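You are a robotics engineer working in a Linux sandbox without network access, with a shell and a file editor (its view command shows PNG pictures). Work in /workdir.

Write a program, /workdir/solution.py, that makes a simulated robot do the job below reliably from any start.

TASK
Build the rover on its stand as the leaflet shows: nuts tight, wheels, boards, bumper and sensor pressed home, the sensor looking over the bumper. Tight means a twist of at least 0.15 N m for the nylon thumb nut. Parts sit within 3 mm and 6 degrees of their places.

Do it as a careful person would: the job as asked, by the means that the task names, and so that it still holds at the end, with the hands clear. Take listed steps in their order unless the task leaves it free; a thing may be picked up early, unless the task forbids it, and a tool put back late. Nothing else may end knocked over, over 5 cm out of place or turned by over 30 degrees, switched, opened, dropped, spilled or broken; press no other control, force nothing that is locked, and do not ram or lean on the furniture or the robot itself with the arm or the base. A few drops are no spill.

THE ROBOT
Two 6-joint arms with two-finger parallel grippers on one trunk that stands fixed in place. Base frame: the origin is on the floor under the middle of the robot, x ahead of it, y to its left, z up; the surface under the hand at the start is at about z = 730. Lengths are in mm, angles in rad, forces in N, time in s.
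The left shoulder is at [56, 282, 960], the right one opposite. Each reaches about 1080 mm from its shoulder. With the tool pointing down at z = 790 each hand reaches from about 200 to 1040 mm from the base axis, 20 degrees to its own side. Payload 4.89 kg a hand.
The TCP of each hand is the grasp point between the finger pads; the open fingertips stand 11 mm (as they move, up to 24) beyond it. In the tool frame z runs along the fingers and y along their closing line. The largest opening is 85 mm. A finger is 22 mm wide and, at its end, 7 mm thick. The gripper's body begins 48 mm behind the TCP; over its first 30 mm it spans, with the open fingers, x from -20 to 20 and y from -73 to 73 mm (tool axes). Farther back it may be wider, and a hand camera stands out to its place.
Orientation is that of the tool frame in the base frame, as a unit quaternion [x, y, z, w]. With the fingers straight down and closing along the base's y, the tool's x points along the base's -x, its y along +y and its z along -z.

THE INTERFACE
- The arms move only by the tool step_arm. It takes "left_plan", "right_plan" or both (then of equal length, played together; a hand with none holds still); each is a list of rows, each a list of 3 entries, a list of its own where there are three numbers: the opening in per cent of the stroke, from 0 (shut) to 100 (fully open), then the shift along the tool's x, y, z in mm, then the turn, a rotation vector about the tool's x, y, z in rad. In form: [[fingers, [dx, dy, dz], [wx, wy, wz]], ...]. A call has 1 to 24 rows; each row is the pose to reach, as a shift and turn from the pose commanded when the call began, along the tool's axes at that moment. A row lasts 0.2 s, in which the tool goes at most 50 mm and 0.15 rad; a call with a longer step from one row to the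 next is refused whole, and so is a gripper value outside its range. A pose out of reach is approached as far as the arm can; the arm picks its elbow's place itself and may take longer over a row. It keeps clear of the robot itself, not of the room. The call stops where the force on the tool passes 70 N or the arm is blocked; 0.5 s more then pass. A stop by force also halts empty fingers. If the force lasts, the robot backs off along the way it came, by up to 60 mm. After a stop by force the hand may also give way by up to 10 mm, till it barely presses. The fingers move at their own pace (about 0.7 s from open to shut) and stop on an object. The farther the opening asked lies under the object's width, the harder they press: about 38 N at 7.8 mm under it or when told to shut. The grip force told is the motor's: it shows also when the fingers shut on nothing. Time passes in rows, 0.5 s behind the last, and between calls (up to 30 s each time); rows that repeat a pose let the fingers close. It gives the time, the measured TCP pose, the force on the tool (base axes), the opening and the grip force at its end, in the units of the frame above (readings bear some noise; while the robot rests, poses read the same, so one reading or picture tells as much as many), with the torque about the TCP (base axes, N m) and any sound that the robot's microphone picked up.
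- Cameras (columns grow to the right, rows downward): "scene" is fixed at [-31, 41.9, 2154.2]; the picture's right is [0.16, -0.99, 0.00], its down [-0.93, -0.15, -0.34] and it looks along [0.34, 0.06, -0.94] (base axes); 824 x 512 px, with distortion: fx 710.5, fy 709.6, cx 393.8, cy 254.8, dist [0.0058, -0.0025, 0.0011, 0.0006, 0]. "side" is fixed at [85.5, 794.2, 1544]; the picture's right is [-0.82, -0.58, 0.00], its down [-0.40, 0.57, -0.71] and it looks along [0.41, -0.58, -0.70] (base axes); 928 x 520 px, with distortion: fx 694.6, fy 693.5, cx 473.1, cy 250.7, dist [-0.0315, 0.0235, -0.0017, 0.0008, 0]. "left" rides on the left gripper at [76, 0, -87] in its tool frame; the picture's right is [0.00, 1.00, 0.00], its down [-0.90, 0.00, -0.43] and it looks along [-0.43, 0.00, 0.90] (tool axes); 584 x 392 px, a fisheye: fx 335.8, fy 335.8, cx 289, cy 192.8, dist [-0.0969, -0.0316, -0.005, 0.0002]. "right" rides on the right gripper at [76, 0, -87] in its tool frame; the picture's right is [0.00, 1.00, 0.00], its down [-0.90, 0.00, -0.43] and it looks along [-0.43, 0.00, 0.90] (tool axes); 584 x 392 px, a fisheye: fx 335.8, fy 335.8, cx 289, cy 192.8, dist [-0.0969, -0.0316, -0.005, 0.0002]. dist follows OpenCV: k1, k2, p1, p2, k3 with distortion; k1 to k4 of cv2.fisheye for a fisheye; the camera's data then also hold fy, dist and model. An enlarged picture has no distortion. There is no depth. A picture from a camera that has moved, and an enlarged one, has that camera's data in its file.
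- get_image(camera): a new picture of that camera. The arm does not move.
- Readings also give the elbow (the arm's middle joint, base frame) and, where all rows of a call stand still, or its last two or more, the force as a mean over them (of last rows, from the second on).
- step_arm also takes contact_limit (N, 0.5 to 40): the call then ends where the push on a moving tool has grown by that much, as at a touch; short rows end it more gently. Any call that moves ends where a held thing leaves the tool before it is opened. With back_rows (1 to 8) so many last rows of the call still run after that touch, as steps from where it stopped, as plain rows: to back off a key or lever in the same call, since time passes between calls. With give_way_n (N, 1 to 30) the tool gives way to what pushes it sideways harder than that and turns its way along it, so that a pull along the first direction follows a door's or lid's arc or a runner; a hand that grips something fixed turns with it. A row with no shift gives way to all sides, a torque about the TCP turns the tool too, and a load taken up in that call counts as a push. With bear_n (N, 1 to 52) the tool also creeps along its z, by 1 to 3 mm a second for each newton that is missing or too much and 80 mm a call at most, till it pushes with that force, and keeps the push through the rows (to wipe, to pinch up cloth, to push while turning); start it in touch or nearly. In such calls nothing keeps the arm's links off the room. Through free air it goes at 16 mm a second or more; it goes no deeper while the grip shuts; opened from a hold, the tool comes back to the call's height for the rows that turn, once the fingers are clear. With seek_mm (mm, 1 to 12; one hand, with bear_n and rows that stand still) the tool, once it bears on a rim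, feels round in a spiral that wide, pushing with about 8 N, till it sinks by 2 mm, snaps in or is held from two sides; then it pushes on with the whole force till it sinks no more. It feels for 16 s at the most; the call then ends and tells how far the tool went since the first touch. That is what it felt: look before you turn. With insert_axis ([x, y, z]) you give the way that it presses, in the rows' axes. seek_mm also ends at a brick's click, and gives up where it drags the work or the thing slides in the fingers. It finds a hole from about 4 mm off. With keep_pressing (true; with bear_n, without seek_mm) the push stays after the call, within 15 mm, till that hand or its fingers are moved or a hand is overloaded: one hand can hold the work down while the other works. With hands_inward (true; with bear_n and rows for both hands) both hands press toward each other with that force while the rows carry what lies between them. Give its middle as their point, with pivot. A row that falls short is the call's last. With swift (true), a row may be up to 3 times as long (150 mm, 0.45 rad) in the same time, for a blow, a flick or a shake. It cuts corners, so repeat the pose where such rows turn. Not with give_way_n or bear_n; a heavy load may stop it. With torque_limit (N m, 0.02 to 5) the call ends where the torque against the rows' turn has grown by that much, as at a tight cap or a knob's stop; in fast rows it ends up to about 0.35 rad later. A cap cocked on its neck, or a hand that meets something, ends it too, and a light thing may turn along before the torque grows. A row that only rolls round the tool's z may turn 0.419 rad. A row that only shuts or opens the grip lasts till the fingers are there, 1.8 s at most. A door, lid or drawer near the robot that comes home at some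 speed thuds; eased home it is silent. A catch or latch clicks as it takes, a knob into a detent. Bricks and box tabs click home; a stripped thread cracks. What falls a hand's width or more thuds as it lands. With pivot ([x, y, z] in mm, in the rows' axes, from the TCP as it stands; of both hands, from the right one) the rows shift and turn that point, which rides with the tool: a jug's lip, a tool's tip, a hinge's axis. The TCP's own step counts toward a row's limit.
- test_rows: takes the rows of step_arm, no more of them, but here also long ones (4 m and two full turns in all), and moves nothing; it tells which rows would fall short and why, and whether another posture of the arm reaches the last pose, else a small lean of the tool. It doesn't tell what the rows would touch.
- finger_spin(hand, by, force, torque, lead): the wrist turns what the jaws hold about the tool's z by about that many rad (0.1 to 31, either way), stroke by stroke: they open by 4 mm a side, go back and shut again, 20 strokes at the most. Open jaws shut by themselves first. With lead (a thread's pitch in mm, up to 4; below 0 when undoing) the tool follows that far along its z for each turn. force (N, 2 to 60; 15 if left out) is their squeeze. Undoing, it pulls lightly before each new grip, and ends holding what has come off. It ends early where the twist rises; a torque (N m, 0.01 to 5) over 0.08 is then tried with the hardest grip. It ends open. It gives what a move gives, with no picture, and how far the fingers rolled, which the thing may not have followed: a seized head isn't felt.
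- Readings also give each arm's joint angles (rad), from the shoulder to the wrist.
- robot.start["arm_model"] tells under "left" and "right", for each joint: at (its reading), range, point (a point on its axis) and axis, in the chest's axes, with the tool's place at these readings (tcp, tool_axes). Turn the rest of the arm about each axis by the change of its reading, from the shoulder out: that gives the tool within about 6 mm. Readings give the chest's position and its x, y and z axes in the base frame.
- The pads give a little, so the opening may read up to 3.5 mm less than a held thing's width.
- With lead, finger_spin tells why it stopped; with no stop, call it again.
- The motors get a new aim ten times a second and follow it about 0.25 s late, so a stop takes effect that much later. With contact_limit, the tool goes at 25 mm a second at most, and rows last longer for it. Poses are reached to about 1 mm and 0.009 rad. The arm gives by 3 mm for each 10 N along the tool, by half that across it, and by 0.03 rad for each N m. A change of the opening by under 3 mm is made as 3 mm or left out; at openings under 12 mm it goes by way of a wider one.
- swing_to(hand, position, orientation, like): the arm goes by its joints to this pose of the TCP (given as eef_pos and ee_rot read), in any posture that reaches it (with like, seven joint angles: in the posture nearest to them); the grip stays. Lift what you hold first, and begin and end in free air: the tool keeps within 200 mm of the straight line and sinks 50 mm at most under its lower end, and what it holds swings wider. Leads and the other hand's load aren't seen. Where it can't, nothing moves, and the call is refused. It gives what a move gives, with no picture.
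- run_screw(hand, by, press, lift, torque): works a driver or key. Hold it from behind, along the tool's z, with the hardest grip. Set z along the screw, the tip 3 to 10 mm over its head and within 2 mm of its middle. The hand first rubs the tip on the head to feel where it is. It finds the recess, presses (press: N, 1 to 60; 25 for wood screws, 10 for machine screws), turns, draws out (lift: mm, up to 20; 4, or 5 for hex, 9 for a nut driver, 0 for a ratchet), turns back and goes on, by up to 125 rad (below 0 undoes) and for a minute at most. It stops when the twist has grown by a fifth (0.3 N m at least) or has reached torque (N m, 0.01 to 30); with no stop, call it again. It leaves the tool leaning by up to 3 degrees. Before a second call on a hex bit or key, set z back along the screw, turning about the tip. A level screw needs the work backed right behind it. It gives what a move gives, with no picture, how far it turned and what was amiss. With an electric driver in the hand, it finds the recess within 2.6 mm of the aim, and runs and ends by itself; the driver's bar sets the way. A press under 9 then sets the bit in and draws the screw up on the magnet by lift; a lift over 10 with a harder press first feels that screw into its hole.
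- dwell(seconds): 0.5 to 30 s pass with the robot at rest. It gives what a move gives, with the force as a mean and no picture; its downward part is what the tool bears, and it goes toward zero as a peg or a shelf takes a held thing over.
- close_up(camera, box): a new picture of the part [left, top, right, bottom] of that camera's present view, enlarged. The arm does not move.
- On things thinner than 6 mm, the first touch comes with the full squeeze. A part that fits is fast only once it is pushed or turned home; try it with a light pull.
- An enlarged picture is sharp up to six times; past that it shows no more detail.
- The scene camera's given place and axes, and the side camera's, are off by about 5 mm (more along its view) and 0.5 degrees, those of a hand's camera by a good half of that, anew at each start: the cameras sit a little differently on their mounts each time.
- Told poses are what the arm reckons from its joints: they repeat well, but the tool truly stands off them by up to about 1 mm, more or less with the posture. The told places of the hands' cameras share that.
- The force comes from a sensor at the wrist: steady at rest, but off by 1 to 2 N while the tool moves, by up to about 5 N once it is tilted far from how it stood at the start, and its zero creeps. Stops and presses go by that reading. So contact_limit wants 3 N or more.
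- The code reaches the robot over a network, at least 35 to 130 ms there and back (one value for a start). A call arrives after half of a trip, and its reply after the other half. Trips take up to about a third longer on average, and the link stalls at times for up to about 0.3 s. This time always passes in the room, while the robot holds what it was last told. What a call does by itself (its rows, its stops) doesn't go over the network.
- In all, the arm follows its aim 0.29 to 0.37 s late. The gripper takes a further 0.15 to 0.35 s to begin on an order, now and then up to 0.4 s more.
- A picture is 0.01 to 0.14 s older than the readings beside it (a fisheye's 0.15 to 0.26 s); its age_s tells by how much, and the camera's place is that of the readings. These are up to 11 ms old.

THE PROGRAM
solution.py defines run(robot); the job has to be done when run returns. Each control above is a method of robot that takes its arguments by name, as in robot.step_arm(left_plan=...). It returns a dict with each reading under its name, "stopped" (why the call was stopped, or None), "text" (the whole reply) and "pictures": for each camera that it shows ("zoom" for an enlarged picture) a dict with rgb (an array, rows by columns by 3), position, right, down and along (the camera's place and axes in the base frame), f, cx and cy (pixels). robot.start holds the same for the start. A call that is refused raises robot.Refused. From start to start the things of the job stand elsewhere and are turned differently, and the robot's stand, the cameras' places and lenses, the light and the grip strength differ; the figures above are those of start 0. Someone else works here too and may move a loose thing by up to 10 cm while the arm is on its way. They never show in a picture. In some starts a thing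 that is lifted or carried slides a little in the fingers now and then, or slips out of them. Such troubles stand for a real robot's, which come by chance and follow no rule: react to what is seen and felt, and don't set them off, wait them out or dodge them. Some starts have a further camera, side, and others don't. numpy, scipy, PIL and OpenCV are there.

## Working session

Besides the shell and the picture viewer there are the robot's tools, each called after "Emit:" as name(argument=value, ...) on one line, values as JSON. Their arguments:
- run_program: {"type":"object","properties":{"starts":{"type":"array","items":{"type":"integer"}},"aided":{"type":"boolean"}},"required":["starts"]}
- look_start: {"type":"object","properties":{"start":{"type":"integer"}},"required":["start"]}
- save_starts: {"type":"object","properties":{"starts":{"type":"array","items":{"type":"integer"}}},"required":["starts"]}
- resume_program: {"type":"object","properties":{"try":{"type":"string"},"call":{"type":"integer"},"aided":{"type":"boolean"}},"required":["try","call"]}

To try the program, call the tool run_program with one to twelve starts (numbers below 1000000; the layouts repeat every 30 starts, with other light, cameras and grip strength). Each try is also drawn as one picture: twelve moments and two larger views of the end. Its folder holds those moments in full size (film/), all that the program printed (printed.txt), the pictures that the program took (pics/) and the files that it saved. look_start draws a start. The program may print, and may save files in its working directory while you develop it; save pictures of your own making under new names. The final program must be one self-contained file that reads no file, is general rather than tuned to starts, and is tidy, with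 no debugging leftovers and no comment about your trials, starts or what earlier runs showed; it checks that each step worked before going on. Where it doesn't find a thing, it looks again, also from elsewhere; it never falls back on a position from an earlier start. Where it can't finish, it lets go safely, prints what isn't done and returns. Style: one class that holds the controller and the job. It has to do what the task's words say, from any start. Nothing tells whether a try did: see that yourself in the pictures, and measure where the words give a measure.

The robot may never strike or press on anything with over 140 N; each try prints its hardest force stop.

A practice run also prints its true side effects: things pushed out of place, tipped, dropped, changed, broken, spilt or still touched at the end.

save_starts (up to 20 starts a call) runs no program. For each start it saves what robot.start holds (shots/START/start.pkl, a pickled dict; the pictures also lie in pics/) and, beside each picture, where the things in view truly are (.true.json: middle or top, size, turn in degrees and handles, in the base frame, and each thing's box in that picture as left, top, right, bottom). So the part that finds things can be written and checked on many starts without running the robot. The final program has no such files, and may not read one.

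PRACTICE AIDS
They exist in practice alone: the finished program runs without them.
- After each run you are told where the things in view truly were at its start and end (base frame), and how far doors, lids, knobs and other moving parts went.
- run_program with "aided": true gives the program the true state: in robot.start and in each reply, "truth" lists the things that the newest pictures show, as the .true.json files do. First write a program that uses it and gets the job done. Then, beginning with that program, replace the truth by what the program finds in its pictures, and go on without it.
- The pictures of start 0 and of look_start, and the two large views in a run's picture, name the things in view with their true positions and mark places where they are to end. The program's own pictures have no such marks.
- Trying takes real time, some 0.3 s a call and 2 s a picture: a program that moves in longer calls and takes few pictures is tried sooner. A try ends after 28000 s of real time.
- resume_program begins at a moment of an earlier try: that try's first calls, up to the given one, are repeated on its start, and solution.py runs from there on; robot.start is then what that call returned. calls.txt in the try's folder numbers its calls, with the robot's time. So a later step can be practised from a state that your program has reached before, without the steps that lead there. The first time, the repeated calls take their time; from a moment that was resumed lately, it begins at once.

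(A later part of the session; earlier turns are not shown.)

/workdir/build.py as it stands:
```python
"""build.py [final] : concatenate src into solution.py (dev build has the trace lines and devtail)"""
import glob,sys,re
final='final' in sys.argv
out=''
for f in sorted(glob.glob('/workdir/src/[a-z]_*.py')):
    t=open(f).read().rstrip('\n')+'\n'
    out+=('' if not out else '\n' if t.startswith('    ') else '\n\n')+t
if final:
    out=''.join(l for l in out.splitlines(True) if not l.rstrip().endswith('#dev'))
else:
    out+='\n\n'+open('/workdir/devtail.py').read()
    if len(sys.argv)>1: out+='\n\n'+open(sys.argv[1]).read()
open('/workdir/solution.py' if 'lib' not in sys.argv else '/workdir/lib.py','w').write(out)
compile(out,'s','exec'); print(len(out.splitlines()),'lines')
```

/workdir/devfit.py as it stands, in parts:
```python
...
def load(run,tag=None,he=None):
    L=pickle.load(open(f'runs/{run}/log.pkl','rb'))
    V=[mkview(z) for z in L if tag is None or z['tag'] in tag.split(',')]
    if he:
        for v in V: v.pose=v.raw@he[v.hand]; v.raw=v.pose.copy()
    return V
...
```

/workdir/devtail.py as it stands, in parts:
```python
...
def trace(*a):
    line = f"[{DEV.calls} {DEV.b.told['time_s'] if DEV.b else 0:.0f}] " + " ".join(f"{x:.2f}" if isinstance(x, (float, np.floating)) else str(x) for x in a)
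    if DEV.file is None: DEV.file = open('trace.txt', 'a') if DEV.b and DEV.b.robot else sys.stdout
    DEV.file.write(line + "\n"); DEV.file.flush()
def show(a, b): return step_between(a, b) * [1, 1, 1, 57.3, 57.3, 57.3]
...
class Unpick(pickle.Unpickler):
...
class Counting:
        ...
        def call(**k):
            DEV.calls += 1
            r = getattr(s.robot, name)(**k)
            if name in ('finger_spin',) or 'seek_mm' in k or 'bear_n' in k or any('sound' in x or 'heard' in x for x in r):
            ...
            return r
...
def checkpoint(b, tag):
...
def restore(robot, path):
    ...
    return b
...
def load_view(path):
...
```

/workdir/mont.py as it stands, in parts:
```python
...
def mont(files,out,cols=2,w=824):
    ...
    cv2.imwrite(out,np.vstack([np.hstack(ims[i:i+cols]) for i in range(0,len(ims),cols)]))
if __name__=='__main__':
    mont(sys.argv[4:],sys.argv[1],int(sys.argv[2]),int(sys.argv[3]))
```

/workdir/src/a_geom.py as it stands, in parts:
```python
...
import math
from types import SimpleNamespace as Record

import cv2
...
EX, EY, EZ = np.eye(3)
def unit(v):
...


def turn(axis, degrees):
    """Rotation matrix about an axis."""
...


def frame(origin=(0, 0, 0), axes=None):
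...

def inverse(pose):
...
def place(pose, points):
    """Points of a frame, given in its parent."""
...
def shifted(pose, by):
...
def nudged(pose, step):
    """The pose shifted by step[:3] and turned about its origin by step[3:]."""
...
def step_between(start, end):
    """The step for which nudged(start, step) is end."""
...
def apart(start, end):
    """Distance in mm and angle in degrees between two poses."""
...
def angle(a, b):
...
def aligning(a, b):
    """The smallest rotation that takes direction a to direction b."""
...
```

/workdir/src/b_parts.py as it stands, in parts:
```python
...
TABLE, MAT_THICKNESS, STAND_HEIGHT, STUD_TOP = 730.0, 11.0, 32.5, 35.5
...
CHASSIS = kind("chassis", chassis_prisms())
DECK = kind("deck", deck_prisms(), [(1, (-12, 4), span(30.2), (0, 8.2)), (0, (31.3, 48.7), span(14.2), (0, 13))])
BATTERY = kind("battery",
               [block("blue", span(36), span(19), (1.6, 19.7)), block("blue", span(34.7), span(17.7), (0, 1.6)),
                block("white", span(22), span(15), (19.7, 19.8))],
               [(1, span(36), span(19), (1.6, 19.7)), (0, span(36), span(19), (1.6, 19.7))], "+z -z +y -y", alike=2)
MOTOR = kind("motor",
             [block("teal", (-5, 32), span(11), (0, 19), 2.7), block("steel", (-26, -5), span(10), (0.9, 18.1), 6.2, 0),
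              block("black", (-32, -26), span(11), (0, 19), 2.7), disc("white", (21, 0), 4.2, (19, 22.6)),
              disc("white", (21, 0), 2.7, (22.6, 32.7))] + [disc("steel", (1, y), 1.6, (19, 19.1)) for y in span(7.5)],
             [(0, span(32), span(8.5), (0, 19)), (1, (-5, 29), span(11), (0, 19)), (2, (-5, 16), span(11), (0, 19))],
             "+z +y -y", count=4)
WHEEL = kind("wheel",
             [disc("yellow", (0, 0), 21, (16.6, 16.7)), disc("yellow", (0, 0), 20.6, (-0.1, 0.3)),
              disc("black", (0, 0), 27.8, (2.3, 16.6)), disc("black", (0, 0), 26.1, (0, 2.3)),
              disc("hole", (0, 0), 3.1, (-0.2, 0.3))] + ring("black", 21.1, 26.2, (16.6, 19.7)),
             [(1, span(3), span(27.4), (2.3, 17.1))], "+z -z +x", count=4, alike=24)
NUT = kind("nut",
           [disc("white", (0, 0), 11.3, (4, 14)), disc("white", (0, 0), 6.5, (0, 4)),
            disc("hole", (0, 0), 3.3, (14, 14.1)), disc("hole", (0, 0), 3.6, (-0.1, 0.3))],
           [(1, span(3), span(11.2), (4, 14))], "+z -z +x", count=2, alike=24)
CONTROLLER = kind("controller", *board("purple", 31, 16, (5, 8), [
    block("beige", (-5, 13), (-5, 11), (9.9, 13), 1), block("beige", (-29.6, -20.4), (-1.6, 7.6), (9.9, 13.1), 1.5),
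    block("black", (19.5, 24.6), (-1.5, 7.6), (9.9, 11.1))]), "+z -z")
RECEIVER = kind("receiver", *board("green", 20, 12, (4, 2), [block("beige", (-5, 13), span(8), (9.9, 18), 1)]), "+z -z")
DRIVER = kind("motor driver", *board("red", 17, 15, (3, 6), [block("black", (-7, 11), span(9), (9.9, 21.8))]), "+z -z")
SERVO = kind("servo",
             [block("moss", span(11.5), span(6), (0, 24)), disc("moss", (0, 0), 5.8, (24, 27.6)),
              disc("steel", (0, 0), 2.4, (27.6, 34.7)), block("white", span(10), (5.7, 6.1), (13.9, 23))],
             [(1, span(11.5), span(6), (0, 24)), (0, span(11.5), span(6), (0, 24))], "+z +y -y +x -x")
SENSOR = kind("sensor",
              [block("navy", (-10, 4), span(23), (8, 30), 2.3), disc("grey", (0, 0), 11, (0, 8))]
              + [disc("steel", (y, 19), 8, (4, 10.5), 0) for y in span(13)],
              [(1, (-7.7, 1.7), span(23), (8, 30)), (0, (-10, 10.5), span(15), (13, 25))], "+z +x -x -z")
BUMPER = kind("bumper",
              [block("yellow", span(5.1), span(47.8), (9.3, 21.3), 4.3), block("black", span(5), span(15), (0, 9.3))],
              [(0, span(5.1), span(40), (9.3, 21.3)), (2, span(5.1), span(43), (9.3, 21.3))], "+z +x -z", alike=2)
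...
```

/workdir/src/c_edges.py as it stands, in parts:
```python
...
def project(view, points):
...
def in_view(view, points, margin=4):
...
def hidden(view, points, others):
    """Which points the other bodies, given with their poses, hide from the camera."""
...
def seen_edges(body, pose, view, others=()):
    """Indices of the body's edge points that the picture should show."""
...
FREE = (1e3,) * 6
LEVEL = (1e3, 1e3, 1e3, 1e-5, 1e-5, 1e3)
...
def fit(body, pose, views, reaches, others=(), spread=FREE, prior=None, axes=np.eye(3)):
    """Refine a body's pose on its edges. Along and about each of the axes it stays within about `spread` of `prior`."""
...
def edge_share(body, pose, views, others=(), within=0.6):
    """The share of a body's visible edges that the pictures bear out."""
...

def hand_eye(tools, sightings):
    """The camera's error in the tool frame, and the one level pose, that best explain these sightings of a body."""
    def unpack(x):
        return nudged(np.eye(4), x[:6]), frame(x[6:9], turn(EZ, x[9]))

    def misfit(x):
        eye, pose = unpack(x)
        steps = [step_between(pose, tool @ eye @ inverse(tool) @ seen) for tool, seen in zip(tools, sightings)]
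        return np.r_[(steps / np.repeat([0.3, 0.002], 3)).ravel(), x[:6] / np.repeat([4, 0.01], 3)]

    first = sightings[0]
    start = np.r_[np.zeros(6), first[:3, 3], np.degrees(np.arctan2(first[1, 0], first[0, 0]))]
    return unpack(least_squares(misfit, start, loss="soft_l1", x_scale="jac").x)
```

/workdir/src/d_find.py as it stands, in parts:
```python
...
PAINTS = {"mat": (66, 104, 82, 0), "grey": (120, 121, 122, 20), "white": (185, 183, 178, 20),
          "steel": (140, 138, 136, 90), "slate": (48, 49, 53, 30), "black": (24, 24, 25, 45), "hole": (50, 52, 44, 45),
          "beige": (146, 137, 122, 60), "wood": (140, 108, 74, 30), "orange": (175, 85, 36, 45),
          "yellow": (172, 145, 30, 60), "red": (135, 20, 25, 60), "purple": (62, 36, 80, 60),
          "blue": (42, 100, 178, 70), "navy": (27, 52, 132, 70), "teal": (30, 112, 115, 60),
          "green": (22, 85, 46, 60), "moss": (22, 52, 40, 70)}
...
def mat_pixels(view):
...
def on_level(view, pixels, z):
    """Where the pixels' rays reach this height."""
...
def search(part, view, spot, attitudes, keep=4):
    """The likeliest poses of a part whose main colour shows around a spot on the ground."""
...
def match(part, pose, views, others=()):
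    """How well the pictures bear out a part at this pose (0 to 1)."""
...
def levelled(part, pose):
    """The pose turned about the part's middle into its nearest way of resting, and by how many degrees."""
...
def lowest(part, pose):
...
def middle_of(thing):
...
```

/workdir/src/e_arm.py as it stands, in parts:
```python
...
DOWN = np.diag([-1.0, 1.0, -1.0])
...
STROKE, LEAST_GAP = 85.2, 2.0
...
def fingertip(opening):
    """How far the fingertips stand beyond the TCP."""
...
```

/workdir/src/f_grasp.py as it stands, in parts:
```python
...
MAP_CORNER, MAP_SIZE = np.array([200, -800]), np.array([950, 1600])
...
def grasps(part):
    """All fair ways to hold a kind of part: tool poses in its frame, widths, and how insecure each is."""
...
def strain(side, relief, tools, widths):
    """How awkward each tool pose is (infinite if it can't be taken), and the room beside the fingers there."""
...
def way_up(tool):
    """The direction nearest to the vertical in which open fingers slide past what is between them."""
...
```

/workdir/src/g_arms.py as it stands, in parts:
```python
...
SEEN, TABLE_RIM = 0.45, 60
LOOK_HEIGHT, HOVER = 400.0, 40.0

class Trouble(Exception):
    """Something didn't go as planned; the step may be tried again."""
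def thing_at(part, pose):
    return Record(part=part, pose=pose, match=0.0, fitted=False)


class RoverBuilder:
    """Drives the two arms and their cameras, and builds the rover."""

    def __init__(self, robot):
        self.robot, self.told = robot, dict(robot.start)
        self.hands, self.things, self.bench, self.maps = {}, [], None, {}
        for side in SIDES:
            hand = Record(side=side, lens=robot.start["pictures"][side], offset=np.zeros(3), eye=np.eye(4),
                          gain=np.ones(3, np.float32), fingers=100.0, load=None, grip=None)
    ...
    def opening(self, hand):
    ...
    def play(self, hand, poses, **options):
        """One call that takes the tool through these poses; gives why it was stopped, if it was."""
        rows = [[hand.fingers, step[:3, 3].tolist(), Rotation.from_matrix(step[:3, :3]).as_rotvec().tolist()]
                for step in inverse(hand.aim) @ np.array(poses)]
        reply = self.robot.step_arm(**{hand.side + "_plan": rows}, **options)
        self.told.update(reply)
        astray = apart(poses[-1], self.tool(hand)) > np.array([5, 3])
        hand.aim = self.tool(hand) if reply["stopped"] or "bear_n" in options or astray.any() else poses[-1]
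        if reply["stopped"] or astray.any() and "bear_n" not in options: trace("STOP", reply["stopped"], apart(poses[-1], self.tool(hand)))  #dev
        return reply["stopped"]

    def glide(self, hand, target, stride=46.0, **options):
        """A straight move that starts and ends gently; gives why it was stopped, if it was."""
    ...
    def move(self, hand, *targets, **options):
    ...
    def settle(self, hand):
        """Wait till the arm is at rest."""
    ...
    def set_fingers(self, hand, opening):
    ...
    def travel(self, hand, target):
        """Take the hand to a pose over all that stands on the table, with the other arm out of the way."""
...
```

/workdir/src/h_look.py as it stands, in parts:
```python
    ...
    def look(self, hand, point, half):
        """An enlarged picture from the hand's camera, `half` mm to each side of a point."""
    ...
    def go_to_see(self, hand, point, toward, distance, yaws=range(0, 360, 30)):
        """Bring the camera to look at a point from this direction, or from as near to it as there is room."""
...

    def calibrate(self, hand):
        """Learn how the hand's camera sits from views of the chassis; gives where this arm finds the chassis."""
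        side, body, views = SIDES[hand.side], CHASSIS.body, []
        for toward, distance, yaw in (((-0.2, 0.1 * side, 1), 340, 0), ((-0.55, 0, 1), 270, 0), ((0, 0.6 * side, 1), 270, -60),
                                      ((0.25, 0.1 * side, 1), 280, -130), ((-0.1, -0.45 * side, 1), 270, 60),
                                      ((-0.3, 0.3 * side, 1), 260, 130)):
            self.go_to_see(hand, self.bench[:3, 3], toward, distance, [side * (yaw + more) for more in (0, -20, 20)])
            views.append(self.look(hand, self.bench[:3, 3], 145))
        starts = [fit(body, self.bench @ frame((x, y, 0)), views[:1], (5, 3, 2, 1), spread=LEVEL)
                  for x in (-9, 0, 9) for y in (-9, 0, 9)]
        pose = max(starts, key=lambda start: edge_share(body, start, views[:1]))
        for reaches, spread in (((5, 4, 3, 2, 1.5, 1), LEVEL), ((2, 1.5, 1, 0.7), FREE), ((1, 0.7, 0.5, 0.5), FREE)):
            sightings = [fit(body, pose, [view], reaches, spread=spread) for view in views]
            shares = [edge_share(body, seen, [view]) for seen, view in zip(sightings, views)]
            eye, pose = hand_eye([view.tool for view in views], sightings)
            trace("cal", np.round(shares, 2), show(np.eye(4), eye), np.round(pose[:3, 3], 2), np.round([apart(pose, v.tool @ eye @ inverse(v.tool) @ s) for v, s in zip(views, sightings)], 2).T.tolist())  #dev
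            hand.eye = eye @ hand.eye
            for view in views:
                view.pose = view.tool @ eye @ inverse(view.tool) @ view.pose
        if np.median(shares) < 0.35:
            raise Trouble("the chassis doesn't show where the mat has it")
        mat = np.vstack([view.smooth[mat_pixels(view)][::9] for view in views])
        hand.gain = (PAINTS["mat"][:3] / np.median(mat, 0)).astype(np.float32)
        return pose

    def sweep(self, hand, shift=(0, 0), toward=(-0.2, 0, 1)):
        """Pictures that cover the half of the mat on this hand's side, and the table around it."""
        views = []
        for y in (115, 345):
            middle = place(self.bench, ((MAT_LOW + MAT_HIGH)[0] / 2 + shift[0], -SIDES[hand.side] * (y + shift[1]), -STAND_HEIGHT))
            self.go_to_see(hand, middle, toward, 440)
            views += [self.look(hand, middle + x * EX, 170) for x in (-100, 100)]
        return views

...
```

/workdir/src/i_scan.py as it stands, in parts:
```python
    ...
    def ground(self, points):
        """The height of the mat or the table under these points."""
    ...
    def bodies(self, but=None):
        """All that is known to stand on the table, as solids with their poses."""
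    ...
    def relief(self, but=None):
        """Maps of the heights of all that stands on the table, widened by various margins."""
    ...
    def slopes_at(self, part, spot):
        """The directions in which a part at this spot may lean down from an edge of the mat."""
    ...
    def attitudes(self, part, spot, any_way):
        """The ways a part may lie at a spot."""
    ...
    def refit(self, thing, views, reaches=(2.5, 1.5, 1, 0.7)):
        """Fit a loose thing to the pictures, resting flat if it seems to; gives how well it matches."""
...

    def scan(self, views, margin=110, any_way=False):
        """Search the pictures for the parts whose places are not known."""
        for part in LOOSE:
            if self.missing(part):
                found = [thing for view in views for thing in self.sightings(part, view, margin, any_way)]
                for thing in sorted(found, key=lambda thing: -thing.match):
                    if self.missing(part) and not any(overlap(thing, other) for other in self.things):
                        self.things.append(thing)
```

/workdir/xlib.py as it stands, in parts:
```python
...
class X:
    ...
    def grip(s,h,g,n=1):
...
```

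```bash
cd /workdir; tail -16 runs/010_start12/calls.txt | tr '\n' ';'; python3 - <<'E'
s=open('src/c_edges.py').read()
a=s.index('def hand_eye')
s=s[:a]+'''def hand_eye(tools, sightings, weights, height=None):
    """The camera's error in the tool frame, and the one level pose, that best explain these sightings of a body."""
    def unpack(x):
        return nudged(np.eye(4), x[:6]), frame(x[6:9], turn(EZ, x[9]))

    def misfit(x):
        eye, pose = unpack(x)
        steps = [weight * step_between(pose, tool @ eye @ inverse(tool) @ seen)
                 for tool, seen, weight in zip(tools, sightings, weights)]
        return np.r_[(steps / np.repeat([0.3, 0.002], 3)).ravel(), x[:6] / np.repeat([4, 0.01], 3),
                     0 if height is None else 50 * (x[8] - height)]

    first = sightings[np.argmax(weights)]
    start = np.r_[np.zeros(6), first[:3, 3], np.degrees(np.arctan2(first[1, 0], first[0, 0]))]
    return unpack(least_squares(misfit, start, loss="soft_l1", x_scale="jac").x)
'''
open('src/c_edges.py','w').write(s)
s=open('src/h_look.py').read()
a=s.index('    def calibrate'); b=s.index('    def sweep')
s=s[:a]+'''    def adjust_camera(self, hand, views, pose, reaches, spread=FREE, height=None):
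        """Correct the camera's mounting, and the views, so that all show the chassis at one pose; gives that pose."""
        sightings = [fit(CHASSIS.body, pose, [view], reaches, spread=spread) for view in views]
        shares = np.array([edge_share(CHASSIS.body, seen, [view]) for seen, view in zip(sightings, views)])
        if shares.max() < 0.4:
            raise Trouble("the chassis doesn't show where the mat has it")
        eye, pose = hand_eye([view.tool for view in views], sightings, (shares / shares.max()) ** 4, height)
        trace("cal", shares, show(np.eye(4), eye), pose[:3, 3], np.array([apart(pose, v.tool @ eye @ inverse(v.tool) @ s)[0] for v, s in zip(views, sightings)]))  #dev
        hand.eye = eye @ hand.eye
        for view in views:
            view.pose = view.tool @ eye @ inverse(view.tool) @ view.pose
        return pose

    def calibrate(self, hand):
        """Learn how the hand's camera sits, from views of the chassis and a touch on it; gives the chassis's pose."""
        side, body, views = SIDES[hand.side], CHASSIS.body, []
        for (x, y), distance, yaw in (((-0.2, 0.1), 340, 0), ((-0.1, -0.45), 270, 60), ((-0.3, 0.3), 260, 130),
                                      ((-0.55, 0), 270, 0), ((0, 0.6), 270, -60), ((0.25, 0.1), 280, -130)):
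            self.go_to_see(hand, self.bench[:3, 3], (x, side * y, 1), distance, side * (yaw + np.array([0, -20, 20])))
            views.append(self.look(hand, self.bench[:3, 3], 145))
        mat = np.vstack([view.smooth[mat_pixels(view)][::9] for view in views])
        hand.gain = (PAINTS["mat"][:3] / np.median(mat, 0)).astype(np.float32)
        starts = [fit(body, self.bench @ frame((x, y, 0)), views[:1], (5, 3, 2, 1), spread=LEVEL)
                  for x in (-9, 0, 9) for y in (-9, 0, 9)]
        pose = max(starts, key=lambda start: edge_share(body, start, views[:1]))
        for reaches in ((5, 4, 3, 2, 1.5, 1), (4, 3, 2, 1.5, 1), (2, 1.5, 1, 0.7)):
            pose = self.adjust_camera(hand, views, pose, reaches, LEVEL)
        pose = self.adjust_camera(hand, views, pose, (1.5, 1, 0.7, 0.5))

        tips = frame(pose[:3, 3] + EZ * fingertip(0), pose[:3, :3] @ turn(EZ, 180) @ DOWN)
        hand.fingers = 0.0
        self.travel(hand, shifted(tips, 50 * EZ))
        self.move(hand, shifted(tips, 5 * EZ))
        if not self.glide(hand, shifted(tips, -6 * EZ), 1.5, contact_limit=4):
            raise Trouble("the fingers didn't meet the chassis")
        self.settle(hand)
        height = self.tool(hand)[2, 3] - fingertip(0) + TOUCH_DENT
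        self.move(hand, shifted(tips, 50 * EZ))
        pose = self.adjust_camera(hand, views, pose, (0.7, 0.5), height=height)
        return pose

'''.replace('''        pose = self.adjust_camera(hand, views, pose, (0.7, 0.5), height=height)
        return pose
''','''        return self.adjust_camera(hand, views, pose, (0.7, 0.5), height=height)
''')+s[b:]
open('src/h_look.py','w').write(s)
s=open('src/g_arms.py').read()
s=s.replace('LOOK_HEIGHT, HOVER = 400.0, 40.0','LOOK_HEIGHT, HOVER, TOUCH_DENT = 400.0, 40.0, 0.3')
s=s.replace('match=0.0, fitted=False)','match=0.0, fitted=False, views=[])')
s=s.replace('''class RoverBuilder:''','''def slot(part, host, origin, depth, lean, axes=np.eye(3)):
    """A place on the rover, in the frame of the part that takes it.

    The part goes in against that frame's z, `depth` mm deep; the hand may lean by `lean` degrees from that way.
    """
    return Record(part=part, host=host, pose=frame(origin, axes), depth=depth, lean=lean, thing=None)


def leaflet_steps(chassis):
    """The places of the parts, step by step as the leaflet shows them."""
    base = Record(thing=chassis)
    motors = [slot(MOTOR, base, (43 * s, 36 * t, 11), 10, 46, np.column_stack([s * EX, -s * t * EZ, t * EY]))
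              for s in (1, -1) for t in (1, -1)]
    deck = slot(DECK, base, (0, 0, 26.3), 11.7, 16)
    servo = slot(SERVO, deck, (40, 0, 0), 13, 31, turn(EZ, -90))
    return [[slot(BATTERY, base, (0, 0, 0), 6.2, 31)],
            motors,
            [slot(WHEEL, motor, (21, 0, 24), 8.7, 46) for motor in motors],
            [deck],
            [slot(NUT, deck, (72 * s, 0, 0), 9.2, 1) for s in (1, -1)],
            [slot(CONTROLLER, deck, (-4, 0, 0), 8.2, 16, turn(EZ, 90))],
            [slot(RECEIVER, deck, (-47, 31, 0), 8.2, 16, turn(EZ, 180))],
            [slot(DRIVER, deck, (-45, -30, 0), 8.2, 16, turn(EZ, 180))],
            [servo],
            [slot(SENSOR, servo, (0, 0, 27.6), 7.1, 31, turn(EZ, 90))],
            [slot(BUMPER, base, (97, 0, 0), 9, 16)]]


def goal_of(spot):
    return spot.host.thing.pose @ spot.pose


def push_of(spot):
    return -spot.host.thing.pose[:3, 2]


class RoverBuilder:''')
s=s.replace('apart(poses[-1], self.tool(hand)))  #dev','np.array(apart(poses[-1], self.tool(hand))))  #dev').replace('trace("STOP", reply["stopped"],','trace("STOP", str(reply["stopped"])[:110],')
open('src/g_arms.py','w').write(s)
E
cat >> src/i_scan.py <<'E'
    def forget(self, thing):
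        self.things = [other for other in self.things if other is not thing]

    def knows(self, thing):
        return any(other is thing for other in self.things)

    def review(self, views):
        """Check the loose things that these pictures should show, and seek those that aren't where they were."""
        for thing in [thing for thing in self.things if not thing.fitted]:
            points, others = place(thing.pose, thing.part.body.hull), self.bodies(but=thing)
            showing = [view for view in views if in_view(view, points).all()
                       and hidden(view, points, others + view.own).mean() < 0.3]
            if showing:
                check = thing_at(thing.part, thing.pose)
                self.forget(thing)
                if self.refit(check, showing[:1]) > 0.8 * SEEN:
                    if apart(check.pose, thing.pose)[0] > 3:
                        thing.pose, thing.views = check.pose, []
                    self.things.append(thing)
                else: trace("gone", thing.part.name, check.match)  #dev
        self.scan(views)

    def nearer_hand(self, point):
        return self.hands["left" if point[1] > self.bench[1, 3] else "right"]

    def inspect(self, thing, hand):
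        """Look closely at a loose thing and at what lies around it; from two sides unless it plainly lies flat."""
        part, middle = thing.part, middle_of(thing)
        self.go_to_see(hand, middle, (-0.25, 0, 1), 290)
        self.review([self.look(hand, middle, 150)])
        if not self.knows(thing):
            raise Trouble(f"the {part.name} has been moved")
        thing.views, middle = [], middle_of(thing)
        if part in (NUT, SERVO) or self.slopes_at(part, middle) or levelled(part, thing.pose)[1] > 2:
            across = thing.pose[:3, 1] if part is SERVO and abs(thing.pose[2, 1]) < 0.7 else EY
            for side in (1, -1):
                self.go_to_see(hand, middle, EZ - 0.1 * EX + 0.45 * side * unit(across * [1, 1, 0]), 210)
                thing.views.append(self.look(hand, middle, part.body.radius + 22))
            self.reconsider(thing)

    def reconsider(self, thing):
        """Fit a thing to its close views afresh, in each attitude that one of them suggests."""
        part, views, middle = thing.part, thing.views, middle_of(thing)
        self.forget(thing)
        spot = np.r_[middle[:2], self.ground(middle)]
        pivot = frame(part.body.middle)
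        poses = [thing.pose] + [thing.pose @ pivot @ frame(axes=turn(axis, 180)) @ inverse(pivot) for axis in (EX, EZ)]
        for view in views:
            poses += search(part, view, on_level(view, project(view, middle), spot[2]), self.attitudes(part, spot, False), 3)
        tries = [thing_at(part, pose) for pose in poses]
        best = max(tries, key=lambda guess: self.refit(guess, views, (4, 3, 2, 1.5, 1, 0.7, 0.5)))
        trace("reconsider", part.name, np.array([t.match for t in tries]), show(thing.pose, best.pose), "tilt", angle(best.pose[:3, 2], EZ))  #dev
        if best.match < SEEN:
            raise Trouble(f"what looked like the {part.name} is something else")
        thing.pose, thing.match = best.pose, best.match
        self.things.append(thing)

    def seek(self, part):
        """Go over the table again, each time from elsewhere, till a loose part of this kind is known."""
        for shift, toward, any_way in (((0, 0), (-0.2, 0, 1), False), ((40, 60), (-0.4, 0.25, 1), True),
                                       ((-20, -90), (0, -0.25, 1), True), ((20, 170), (-0.3, 0, 1), True)):
            for hand in sorted(self.hands.values(), key=lambda hand: -hand.aim[0, 3]):
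                if self.loose(part):
                    return
                views = self.sweep(hand, shift, toward)
                self.review(views)
                if any_way and not self.loose(part):
                    self.scan(views, 300, [part])
        if not self.loose(part):
            raise LookupError(f"the {part.name} is nowhere to be seen")

    def loose(self, part):
        return [thing for thing in self.things if thing.part is part and not thing.fitted]
E
python3 - <<'E'
s=open('/workdir/src/i_scan.py').read()
s=s.replace('''    def scan(self, views, margin=110, any_way=False):
        """Search the pictures for the parts whose places are not known."""''','''    def scan(self, views, margin=110, tumbled=()):
        """Search the pictures for the parts whose places are not known; the `tumbled` ones may lie any way."""''').replace('self.sightings(part, view, margin, any_way)]','self.sightings(part, view, margin, part in tumbled)]')
open('/workdir/src/i_scan.py','w').write(s)
s=open('/workdir/src/a_geom.py').read()
s=s.replace('from types import SimpleNamespace as Record\n','from types import SimpleNamespace as Record\n')
open('/workdir/src/a_geom.py','w').write(s)
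E
cat > src/j_plan.py <<'E'
    # ------------------------------------------------------------ choosing a hand and a grasp

    def holding(self, side, thing, poses, push=-EZ, lean=90.0, among=slice(None)):
        """For each grasp, the least awkward of these poses to hold a thing at: its cost, the pose, the fingers' room."""
        options, poses = grasps(thing.part), np.array(poses)
        tools = (poses[:, None] @ options.tools[among]).reshape(-1, 4, 4)
        leans = np.degrees(np.arccos(np.clip(tools[:, :3, 2] @ push, -1, 1)))
        costs, rooms, fair = np.full(len(tools), np.inf), np.zeros(len(tools)), leans < lean
        widths = np.tile(options.widths[among], len(poses))
        costs[fair], rooms[fair] = strain(side, self.relief(but=thing), tools[fair], widths[fair])
        costs += (leans / 50) ** 2 + np.maximum(0, SIDES[side] * (self.bench[1, 3] - tools[:, 1, 3])) / 500
        costs, rooms = costs.reshape(len(poses), -1), rooms.reshape(len(poses), -1)
        best = costs.argmin(0), np.arange(costs.shape[1])
        return Record(costs=costs[best], poses=poses[best[0]], rooms=rooms[best])

    def fittings(self, thing, spots):
        """For each hand and each of these places, how the thing can be held there."""
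        return [(side, spot, self.holding(side, thing, goal_of(spot) @ thing.part.turns, push_of(spot), spot.lean))
                for side in SIDES for spot in spots]

    def transfer(self, side, thing, taking, leaving, spot=None, among=None):
        """The best way to take a thing from where it is to where it is wanted, in one hold."""
        options = grasps(thing.part)
        among = np.arange(len(options.costs)) if among is None else among
        costs = options.costs[among] + taking.costs[among] + leaving.costs
        i = costs.argmin()
        return Record(cost=costs[i], hand=self.hands[side], thing=thing, spot=spot, grasp=options.tools[among[i]],
                      width=options.widths[among[i]], start=taking.poses[among[i]], end=leaving.poses[i],
                      room=taking.rooms[among[i]], end_room=leaving.rooms[i])

    def free_spots(self, thing):
        """A few clear places on the mat, away from the rover, to put a thing down."""
        cells = np.stack(np.meshgrid(*(np.arange(0, n, 4) for n in MAP_SIZE), [0], indexing="ij"), -1)[:, :, 0]
        mat = self.bench[2, 3] - STAND_HEIGHT
        points = cells + np.r_[MAP_CORNER, mat]
        x, y, _ = np.moveaxis(place(inverse(self.bench), points), 2, 0)
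        clear = (np.abs(self.relief(but=thing)[2][::4, ::4] - mat) < 0.5) & ((np.abs(y) > 125) | (x > 125))
        room = 4 * cv2.distanceTransform(clear.astype(np.uint8), cv2.DIST_L2, 5)
        merit = np.where(room > 0.8 * thing.part.body.radius + 6,
                         np.minimum(room, 75) - np.abs(y) / 25 - np.maximum(0, -x) / 8, -np.inf)
        spots = []
        while len(spots) < 3 and np.isfinite(merit.max()):
            spots.append(points[np.unravel_index(merit.argmax(), merit.shape)])
            merit[np.linalg.norm(points - spots[-1], axis=2) < 90] = -np.inf
        return spots

    def shifting(self, thing, takings, fittings, aside=False):
        """The best way to put a thing down elsewhere on the mat so that it can be fitted from there, or sooner."""
        part, costs = thing.part, grasps(thing.part).costs

        def shortlist(holding):
            order = np.argsort(costs + holding.costs)[:np.isfinite(holding.costs).sum()]
            return order[np.unique(np.linspace(0, min(len(order), 600) - 1, min(len(order), 80)).astype(int))]

        wanted = [EZ] if part is WHEEL else [goal_of(spot)[2, :3] for _, spot, _ in fittings]
        best = Record(cost=np.inf)
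        for rest in part.rests:
            ends = [frame(axes=turn(EZ, yaw) @ rest) for yaw in range(0, 360, 15 if part.round else 30)]
            ends = [shifted(end, spot - np.r_[place(end, part.body.middle)[:2], lowest(part, end)])
                    for spot in self.free_spots(thing) for end in ends]
            gain = min(angle(up, thing.pose[2, :3]) for up in wanted) - min(angle(up, rest[2]) for up in wanted)
            for end, (side, taking) in itertools.product(ends, takings.items()):
                among = shortlist(taking)
                if gain < -30 or not len(among):
                    continue
                plan = self.transfer(side, thing, taking, self.holding(side, thing, [end], among=among), among=among)
                if plan.cost + 0.5 < best.cost:
                    onward = 9 - gain / 45 if gain > 45 or aside else np.inf
                    for other, _, fitting in fittings:
                        among = shortlist(fitting)
                        if len(among):
                            again = self.holding(other, thing, [end], among=among)
                            onward = min(onward, np.min(costs[among] + fitting.costs[among] + again.costs))
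                    plan.cost += onward
                    best = min(best, plan, key=lambda plan: plan.cost)
        return best

    def plan(self, things, spots):
        """The best next move toward filling one of these places with one of these things."""
        plans, known = [], []
        for thing in things:
            fittings = self.fittings(thing, spots)
            takings = {side: self.holding(side, thing, thing.pose @ thing.part.turns) for side in SIDES}
            plans += [self.transfer(side, thing, takings[side], fitting, spot) for side, spot, fitting in fittings]
            known.append((thing, takings, fittings))
        if min(plan.cost for plan in plans) > 5:
            plans += [self.shifting(*entry) for entry in known]
        return min(plans, key=lambda plan: plan.cost)
E
cat > src/k_handle.py <<'E'
    # ------------------------------------------------------------ picking, placing and pressing

    def pick(self, plan):
        """Take a thing as planned, after a last look from just above it."""
        hand, thing, name = plan.hand, plan.thing, plan.thing.part.name
        thing.pose = plan.start
        grasp = thing.pose @ plan.grasp
        up = way_up(grasp)
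        hand.fingers = min(100.0, 100 * (plan.width + 2 * (LEAST_GAP + plan.room - 1)) / STROKE)
        self.travel(hand, shifted(grasp, HOVER * up))
        self.settle(hand)
        view = self.look(hand, middle_of(thing), thing.part.body.radius + 15)
        self.refit(thing, [view] + thing.views)
        thing.pose = untwisted(thing.part, thing.pose, plan.start)
        trace("hover", name, thing.match, show(plan.start, thing.pose))  #dev
        if thing.match < 0.7 * SEEN or np.any(apart(thing.pose, plan.start) > np.array([4, 8])):
            raise Trouble(f"the {name} isn't where it was")
        grasp = self.aimed(hand, thing.pose @ plan.grasp)
        self.move(hand, shifted(grasp, up * min(HOVER, thing.part.body.radius)))
        self.move(hand, grasp, stride=5, contact_limit=8)
        self.set_fingers(hand, 0)
        trace("gripped", self.opening(hand), plan.width, self.told[hand.side + "_grip_force"], self.told[hand.side + "_ft_force"])  #dev
        if not -4.5 < self.opening(hand) - plan.width < 2:
            self.set_fingers(hand, plan.width + 2 * LEAST_GAP)
            raise Trouble(f"the fingers didn't close on the {name}")
        hand.load, hand.grip = thing, inverse(self.tool(hand)) @ thing.pose
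        hand.grip[1, 3] += place(inverse(plan.grasp), thing.part.body.middle)[1] - place(hand.grip, thing.part.body.middle)[1]
        hand.width = self.opening(hand)
        self.forget(thing)
        self.move(hand, shifted(hand.aim, HOVER * up))

    def aimed(self, hand, target):
        """What to command so that the tool, which stands a little off its aim, comes to this pose."""
        return nudged(target, 0.5 * step_between(self.tool(hand), hand.aim))

    def sight_load(self, hand, view):
        """Find how the held thing sits in the fingers; it may have slid."""
        part, tool = hand.load.part, view.tool
        if abs(self.opening(hand) - hand.width) > 3:
            raise Trouble(f"the {part.name} slipped out")
        expected, tries = tool @ hand.grip, []
        slides = [(0, 0, 0)] + sorted(itertools.product((-4, 0, 4), (0, 4, 9), (-20, 0, 20)), key=np.linalg.norm)[1:]
        for x, z, degrees in slides:
            pads = frame((0, 0, fingertip(hand.width) - 6))
            guess = tool @ pads @ frame((x, 0, z), turn(EY, degrees)) @ inverse(pads) @ hand.grip
            pose = fit(part.body, guess, [view], (2.5, 1.5, 1, 0.7, 0.5, 0.4), (), IN_FINGERS, axes=tool[:3, :3])
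            tries.append((match(part, pose, [view]), len(tries), pose))
            if tries[-1][0] > 1.3 * SEEN:
                break
        hand.load.match, _, pose = max(tries)
        trace("load", hand.load.match, len(tries), show(hand.grip, inverse(tool) @ untwisted(part, pose, expected)))  #dev
        if hand.load.match < 0.6 * SEEN:
            raise Trouble(f"the {part.name} doesn't show in the fingers")
        hand.grip = inverse(tool) @ untwisted(part, pose, expected)

    def sight_rover(self, views, host=None, more=()):
        """Find the rover anew from close by, and on it the part that is to take the next one."""
        fitted = [thing for thing in self.things if thing.fitted]
        largest = [thing for thing in fitted if thing.part in (CHASSIS, DECK)][-1]
        pose = fit(largest.part.body, largest.pose, views, (2.5, 1.5, 1, 0.7, 0.5), self.bodies(largest) + list(more),
                   (3, 3, 0.5, 1e-3, 1e-3, 0.01))
        change = pose @ inverse(largest.pose)
        trace("rover", edge_share(largest.part.body, pose, views, self.bodies(largest) + list(more)), show(largest.pose, pose))  #dev
        for thing in fitted:
            thing.pose = change @ thing.pose
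        if host is not None and host is not largest:
            pose = fit(host.part.body, host.pose, views, (1, 0.7, 0.5, 0.4), self.bodies(host) + list(more),
                       (0.4, 0.4, 0.05, 0.005, 0.005, 0.005))
            trace("host", edge_share(host.part.body, pose, views, self.bodies(host) + list(more)), show(host.pose, pose))  #dev
            host.pose = pose

    def release(self, hand, room):
        """Let go of the held thing where it is, and draw the fingers away from it."""
        thing, hand.load = hand.load, None
        thing.pose, thing.views = self.tool(hand) @ hand.grip, []
        self.things.append(thing)
        self.set_fingers(hand, hand.width + 2 + 2 * (LEAST_GAP + max(room, 1) - 1))
        self.move(hand, shifted(hand.aim, HOVER * way_up(hand.aim)))

    def set_down(self, plan):
        """Put the held thing on the mat as planned."""
        hand = plan.hand
        self.travel(hand, shifted(plan.end, 25 * EZ) @ inverse(hand.grip))
        self.settle(hand)
        self.sight_load(hand, self.look(hand, place(self.tool(hand) @ hand.grip, plan.thing.part.body.middle),
                                        plan.thing.part.body.radius + 15))
        self.move(hand, shifted(plan.end, 4 * EZ) @ inverse(hand.grip))
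        self.glide(hand, shifted(plan.end, -2 * EZ) @ inverse(hand.grip), 1.5, contact_limit=4)
        self.release(hand, plan.end_room)

    def line_up(self, plan):
        """Bring the held thing, by sight, to just short of its place; gives the tool's pose for any shortfall."""
        hand, spot, host = plan.hand, plan.spot, plan.spot.host.thing
        relative = inverse(host.pose) @ plan.end

        def tool_at(short):
            return shifted(host.pose @ relative, -short * push_of(spot)) @ inverse(hand.grip)

        self.travel(hand, tool_at(spot.depth + 20))
        for short in (spot.depth + 5, spot.depth + 1.5):
            self.settle(hand)
            body = spot.part.body
            middle = (place(self.tool(hand) @ hand.grip, body.middle) + place(plan.end, body.middle)) / 2
            view = self.look(hand, middle, max(55, body.radius + 25))
            self.sight_load(hand, view)
            self.sight_rover([view], host, [(body, view.tool @ hand.grip)])
            trace("off", show(self.tool(hand), tool_at(0)))  #dev
            self.move(hand, nudged(hand.aim, step_between(self.tool(hand), tool_at(short))))
        return tool_at

    def press(self, hand, way, force, seconds=1.0, **options):
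        """Bear on what the hand meets along this direction."""
        return self.play(hand, [hand.aim] * int(5 * seconds), bear_n=force,
                         insert_axis=(way @ hand.aim[:3, :3]).tolist(), **options)

    def insert(self, plan):
        """Put the held thing into its place."""
        hand, spot = plan.hand, plan.spot
        tool_at, push = self.line_up(plan), push_of(spot)

        def short():
            return (tool_at(0)[:3, 3] - self.tool(hand)[:3, 3]) @ push

        self.glide(hand, shifted(hand.aim, push * (spot.depth + 3)), 2, contact_limit=5)
        trace("in", short(), show(self.tool(hand), tool_at(0)), self.told[hand.side + "_ft_force"], self.told[hand.side + "_moment"])  #dev
        if short() > spot.depth - 2:
            self.press(hand, push, 12, seek_mm=2)
            trace("sought", short(), show(self.tool(hand), tool_at(0)), self.told[hand.side + "_ft_force"])  #dev
        self.press(hand, push, FORCE.get(spot.part.name, 12), 2)
        trace("pressed", short(), show(self.tool(hand), tool_at(0)), self.told[hand.side + "_ft_force"], self.told[hand.side + "_moment"])  #dev
        self.release(hand, plan.end_room)

    def check(self, plan):
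        """See whether a thing sits in its place; gives by how much it stands proud."""
        hand, thing, spot = plan.hand, plan.thing, plan.spot
        self.settle(hand)
        view = self.look(hand, middle_of(thing), max(55, thing.part.body.radius + 25))
        self.sight_rover([view], spot.host.thing)
        goal = min(goal_of(spot) @ thing.part.turns, key=lambda pose: apart(pose, thing.pose)[1])
        thing.pose = fit(thing.part.body, thing.pose, [view], (2, 1.5, 1, 0.7, 0.5), self.bodies(thing), (3, 3, 3, 0.1, 0.1, 0.1))
        trace("check", thing.part.name, match(thing.part, thing.pose, [view], self.bodies(thing)), show(goal, thing.pose))  #dev
        thing.fitted, spot.thing = True, thing

    def fill(self, spots):
        """Fit one part into one of these places."""
        part = spots[0].part
        for _ in range(4):
            self.seek(part)
            plan = self.plan(self.loose(part), spots)
            thing = plan.thing if np.isfinite(plan.cost) else self.loose(part)[0]
            self.inspect(thing, plan.hand if np.isfinite(plan.cost) else self.nearer_hand(middle_of(thing)))
            plan = self.plan([thing], spots)
            if not np.isfinite(plan.cost):
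                raise Trouble(f"there is no way to hold the {part.name}")
            trace("PLAN", part.name, plan.hand.side, "cost", plan.cost, "w", plan.width, "rooms", plan.room, plan.end_room, "spot" if plan.spot else "shift", plan.end[:3, 3], "z", (plan.start @ plan.grasp)[:3, 2], (plan.end @ plan.grasp)[:3, 2], "grasp", plan.grasp[:3, 3])  #dev
            self.pick(plan)
            if plan.spot:
                self.plan_now = plan; checkpoint(self, "holding " + part.name)  #dev
                self.insert(plan)
                return self.check(plan)
            self.set_down(plan)
E
cat >> src/f_grasp.py <<'E'


def untwisted(part, pose, like):
    """The pose of a round part, turned about its own axis to come nearest to another pose."""
    return frame(pose[:3, 3], aligning(like[:3, 2], pose[:3, 2]) @ like[:3, :3]) if part.round else pose
E
sed -i 's/^RESTING = .*/&\nIN_FINGERS = (3, 1, 3, 0.01, 0.2, 0.01)/' src/c_edges.py
cat >> devtail.py <<'E'
FORCE = {'wheel': 28, 'controller': 28, 'receiver': 28, 'motor driver': 28, 'sensor': 28, 'bumper': 28}
E
cat > t3.py <<'E'
import sys,time,glob
exec(open('/workdir/lib.py').read())
for k in sys.argv[1:]:
    b=restore(None,sorted(glob.glob(f'runs/{k}/ck/*.pkl'))[0])
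    print('---',k)
    for spots in leaflet_steps(b.things[0]):
        part=spots[0].part
        while any(s.thing is None for s in spots):
            op=[s for s in spots if s.thing is None]
            if not b.loose(part): print('no',part.name); t=thing_at(part,goal_of(op[0])); t.fitted=True; op[0].thing=t; b.things.append(t); continue
            t0=time.time(); plan=b.plan(b.loose(part),op)
            if not np.isfinite(plan.cost): print('FAIL',part.name,f'{time.time()-t0:.1f}s'); t=b.loose(part)[0]; t.pose=goal_of(op[0]); t.fitted=True; op[0].thing=t; continue
            t=plan.thing
            print(part.name,plan.hand.side,f'{time.time()-t0:.1f}s cost {plan.cost:.1f} w{plan.width:.0f} rooms',plan.room,plan.end_room,'spot' if plan.spot else 'SHIFT','z',(plan.start@plan.grasp)[:3,2],(plan.end@plan.grasp)[:3,2],'tip',place(plan.grasp,(0,0,fingertip(plan.width))))
            t.pose=plan.end
            if plan.spot: t.fitted=True; plan.spot.thing=t
E
sed -i 's/if len(sys.argv)>1: out/if len(sys.argv)>1 and sys.argv[1]!="lib": out/' build.py; python3 build.py lib; python3 t3.py 010_start12
```

```text
60 108.7 s close_up;61 108.8 s close_up;62 126.3 s step_arm;63 128.7 s step_arm;64 132.7 s step_arm;65 134.2 s step_arm;66 137.4 s step_arm;67 138.5 s dwell;68 140.2 s step_arm;69 142.1 s step_arm;70 146.1 s step_arm;71 149.6 s step_arm;72 151.1 s step_arm;73 154.1 s step_arm;74 155.2 s dwell;75 156.9 s step_arm;1674 lines
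--- 010_start12
battery right 2.5s cost 0.3 w72 rooms 4.0 4.0 spot z [-0. -0. -1.] [ 0.  0. -1.] tip [ 0.  -0.   9.7]
motor left 3.7s cost 3.3 w64 rooms 4.0 4.0 spot z [ 0.05 -0.83 -0.55] [-0.   -0.5  -0.87] tip [0.   5.63 6.98]
motor left 2.2s cost 3.5 w64 rooms 4.0 2.0 spot z [-0.11 -0.7  -0.71] [-0.   -0.71 -0.71] tip [ 0.   -6.53  8.95]
motor left 3.7s cost 3.7 w64 rooms 4.0 4.0 SHIFT z [-0.48  0.04 -0.88] [ 0.43 -0.75 -0.5 ] tip [ 0.    1.24 11.65]
motor left 1.0s cost 1.0 w19 rooms 4.0 4.0 spot z [-0.22 -0.13 -0.97] [ 0.26 -0.   -0.97] tip [4.25 4.68 9.5 ]
FAIL motor 1.5s
wheel right 10.7s cost 0.7 w55 rooms 4.0 4.0 spot z [ 0.26  0.   -0.97] [-0.   -0.87 -0.5 ] tip [3.3  0.   3.99]
wheel right 7.8s cost 1.4 w55 rooms 4.0 4.0 spot z [-0.26  0.43 -0.87] [-0.13  0.87 -0.48] tip [1.8  0.   6.59]
wheel right 5.2s cost 1.5 w55 rooms 4.0 4.0 spot z [ 0.34 -0.37 -0.87] [-0.13  0.87 -0.48] tip [1.8  0.   6.59]
wheel right 2.1s cost 2.0 w55 rooms 4.0 4.0 spot z [-0.11  0.49 -0.87] [ 0.13 -0.87 -0.48] tip [-1.8   0.    6.59]
deck left 0.6s cost 0.0 w17 rooms 4.0 4.0 spot z [ 0.  0. -1.] [ 0.  0. -1.] tip [40.  -0.   1.5]
nut left 2.2s cost 1.1 w22 rooms 4.0 4.0 spot z [-0.  0. -1.] [-0.  0. -1.] tip [10.   0.   2.5]
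FAIL nut 1.8s
controller right 0.8s cost 0.5 w32 rooms 4.0 4.0 spot z [ 0.14  0.22 -0.97] [ 0.    0.26 -0.97] tip [-0.93  0.    5.58]
receiver right 2.2s cost 1.1 w40 rooms 4.0 4.0 SHIFT z [-0.17  0.2  -0.97] [-0.13  0.22 -0.97] tip [ 0.   -1.32  4.13]
receiver right 0.1s cost 0.5 w24 rooms 4.0 4.0 spot z [-0. -0. -1.] [ 0. -0. -1.] tip [0.  0.  2.9]
motor driver right 0.7s cost 0.5 w30 rooms 4.0 4.0 spot z [ 0.21  0.15 -0.97] [ 0.26 -0.   -0.97] tip [1.32 0.   4.13]
servo left 1.3s cost 0.3 w12 rooms 4.0 4.0 spot z [-0.  0. -1.] [ 0.  0. -1.] tip [-0.   0.  15.5]
sensor right 1.5s cost 0.0 w20 rooms 4.0 4.0 spot z [ 0.  0. -1.] [ 0.  0. -1.] tip [ 0.25 -0.   12.  ]
FAIL bumper 2.0s
```

```bash
cd /workdir; cat > sv.py <<'E'
"""sv.py run call[,call..] [cols] [size]: overlay of the things known at the NEXT view (or same with 's') on stored views"""
import sys,glob,os
exec(open('/workdir/lib.py').read())
from mont import mont
def overlay(v,items,g=1.4,s=1.0,col=(0,255,255)):
    im=cv2.resize((255*(v.rgb[:,:,::-1]/255.)**(1/g)).astype(np.uint8),None,fx=s,fy=s,interpolation=cv2.INTER_CUBIC)
    for b,p in items:
        i=seen_edges(b,p,v,[(bb,pp) for bb,pp in items if bb is not b or pp is not p])
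        for q in project(v,place(p,b.points[i])): cv2.circle(im,tuple(int(x) for x in ((q+.5)*s-.5)*16),int(16*max(1,s*.7)),col,-1,cv2.LINE_AA,4)
    return im
def rundir(r): return sorted(glob.glob(f'/workdir/runs/{r}*'))[0]
if __name__=='__main__':
    d=rundir(sys.argv[1]); files=sorted(glob.glob(d+'/views/*.pkl')); ns=[int(os.path.basename(f)[:4]) for f in files]
    ims=[]; size=int(sys.argv[4]) if len(sys.argv)>4 else 584
    want=[]
    for a in sys.argv[2].split(','):
        mode=a.lstrip('0123456789-'); a=a[:len(a)-len(mode)]
        lo,hi=(map(int,a.split('-')) if '-' in a else (int(a),int(a)))
        want+=[(n,mode) for n in ns if lo<=n<=hi]
    for n,mode in want:
        k=ns.index(n); v=load_view(files[k]); w=v
        if 'n' in mode and k+1<len(files): w=load_view(files[k+1])
        if 'c' in mode: w=Record(things=Unpick(open([f for f in sorted(glob.glob(d+'/ck/*')) if int(f[-8:-4])>=n][0],'rb')).load()['things'],load=None)
        items=[] if 'r' in mode else [(t.part.body,t.pose) for t in w.things]+([(w.load.part.body,v.tool@w.grip)] if w.load and v.load else [])
        im=overlay(v,items,s=max(1,size/584)); cv2.putText(im,f'{n} {v.why} {v.side}',(4,16),0,.6,(0,0,255),2); ims.append(im)
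    mont(ims,'/workdir/v/a.png',min(len(ims),int(sys.argv[3]) if len(sys.argv)>3 else 3),size)
E
python3 sv.py 010_start12 27-33c,55-61c 4 480; cat > /tmp/a.py <<'E'
import sys; sys.path.insert(0,'/workdir')
from sv import *
import json
NAMES={'battery pack':BATTERY,'gear motor':MOTOR,'top deck':DECK,'head servo':SERVO,'rover wheel':WHEEL,'nylon thumb nut':NUT,'drive controller':CONTROLLER,'motor driver board':DRIVER,'remote receiver':RECEIVER}
def truth(k):
    T={}
    for f in glob.glob(f'/workdir/shots/{k%30}/pics/*.true.json'):
        for t in json.load(open(f))['things']: T[(t['name'],tuple(t['centre']))]=t
    return [(NAMES[t['name']],t) for t in T.values()]
for k in (12,13,14,15):
    b=restore(None,sorted(glob.glob(f'runs/010_start{k}/ck/*.pkl'))[0]); out=[]
    for part,t in truth(k):
        c=b.loose(part)
        if not c: out.append('MISS '+part.name); continue
        x=min(c,key=lambda x:np.linalg.norm(middle_of(x)-t['centre'])); d=np.linalg.norm(middle_of(x)-t['centre']); tilt=angle(x.pose[:3,2],EZ)
        if d>3.5 or abs(tilt-t['tilt'])>4 or t['tilt']>3: out.append(f"{part.name} d{d:.0f} tilt {tilt:.0f}/{t['tilt']} m{x.match:.2f}")
    print(k,len(b.things),out)
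E
python3 /tmp/a.py
```

```text
12 19 ['motor d2 tilt 10/11 m0.62', 'motor d1 tilt 12/12 m0.76', 'wheel d5 tilt 15/15 m0.62', 'nut d3 tilt 90/90 m0.50']
13 18 ['motor d2 tilt 4/0 m0.70', 'motor d2 tilt 24/24 m0.72', 'motor d3 tilt 9/10 m0.71', 'nut d6 tilt 3/0 m0.67', 'motor driver d4 tilt 18/18 m0.71', 'MISS receiver']
14 19 ['motor d1 tilt 24/24 m0.59', 'motor d2 tilt 17/17 m0.71', 'nut d2 tilt 23/0 m0.67', 'nut d5 tilt 5/0 m0.63']
15 18 ['MISS battery', 'motor d2 tilt 90/90 m0.71', 'servo d4 tilt 6/0 m0.57', 'nut d4 tilt 4/0 m0.56', 'nut d211 tilt 90/56 m0.56', 'controller d9 tilt 15/15 m0.66']
```

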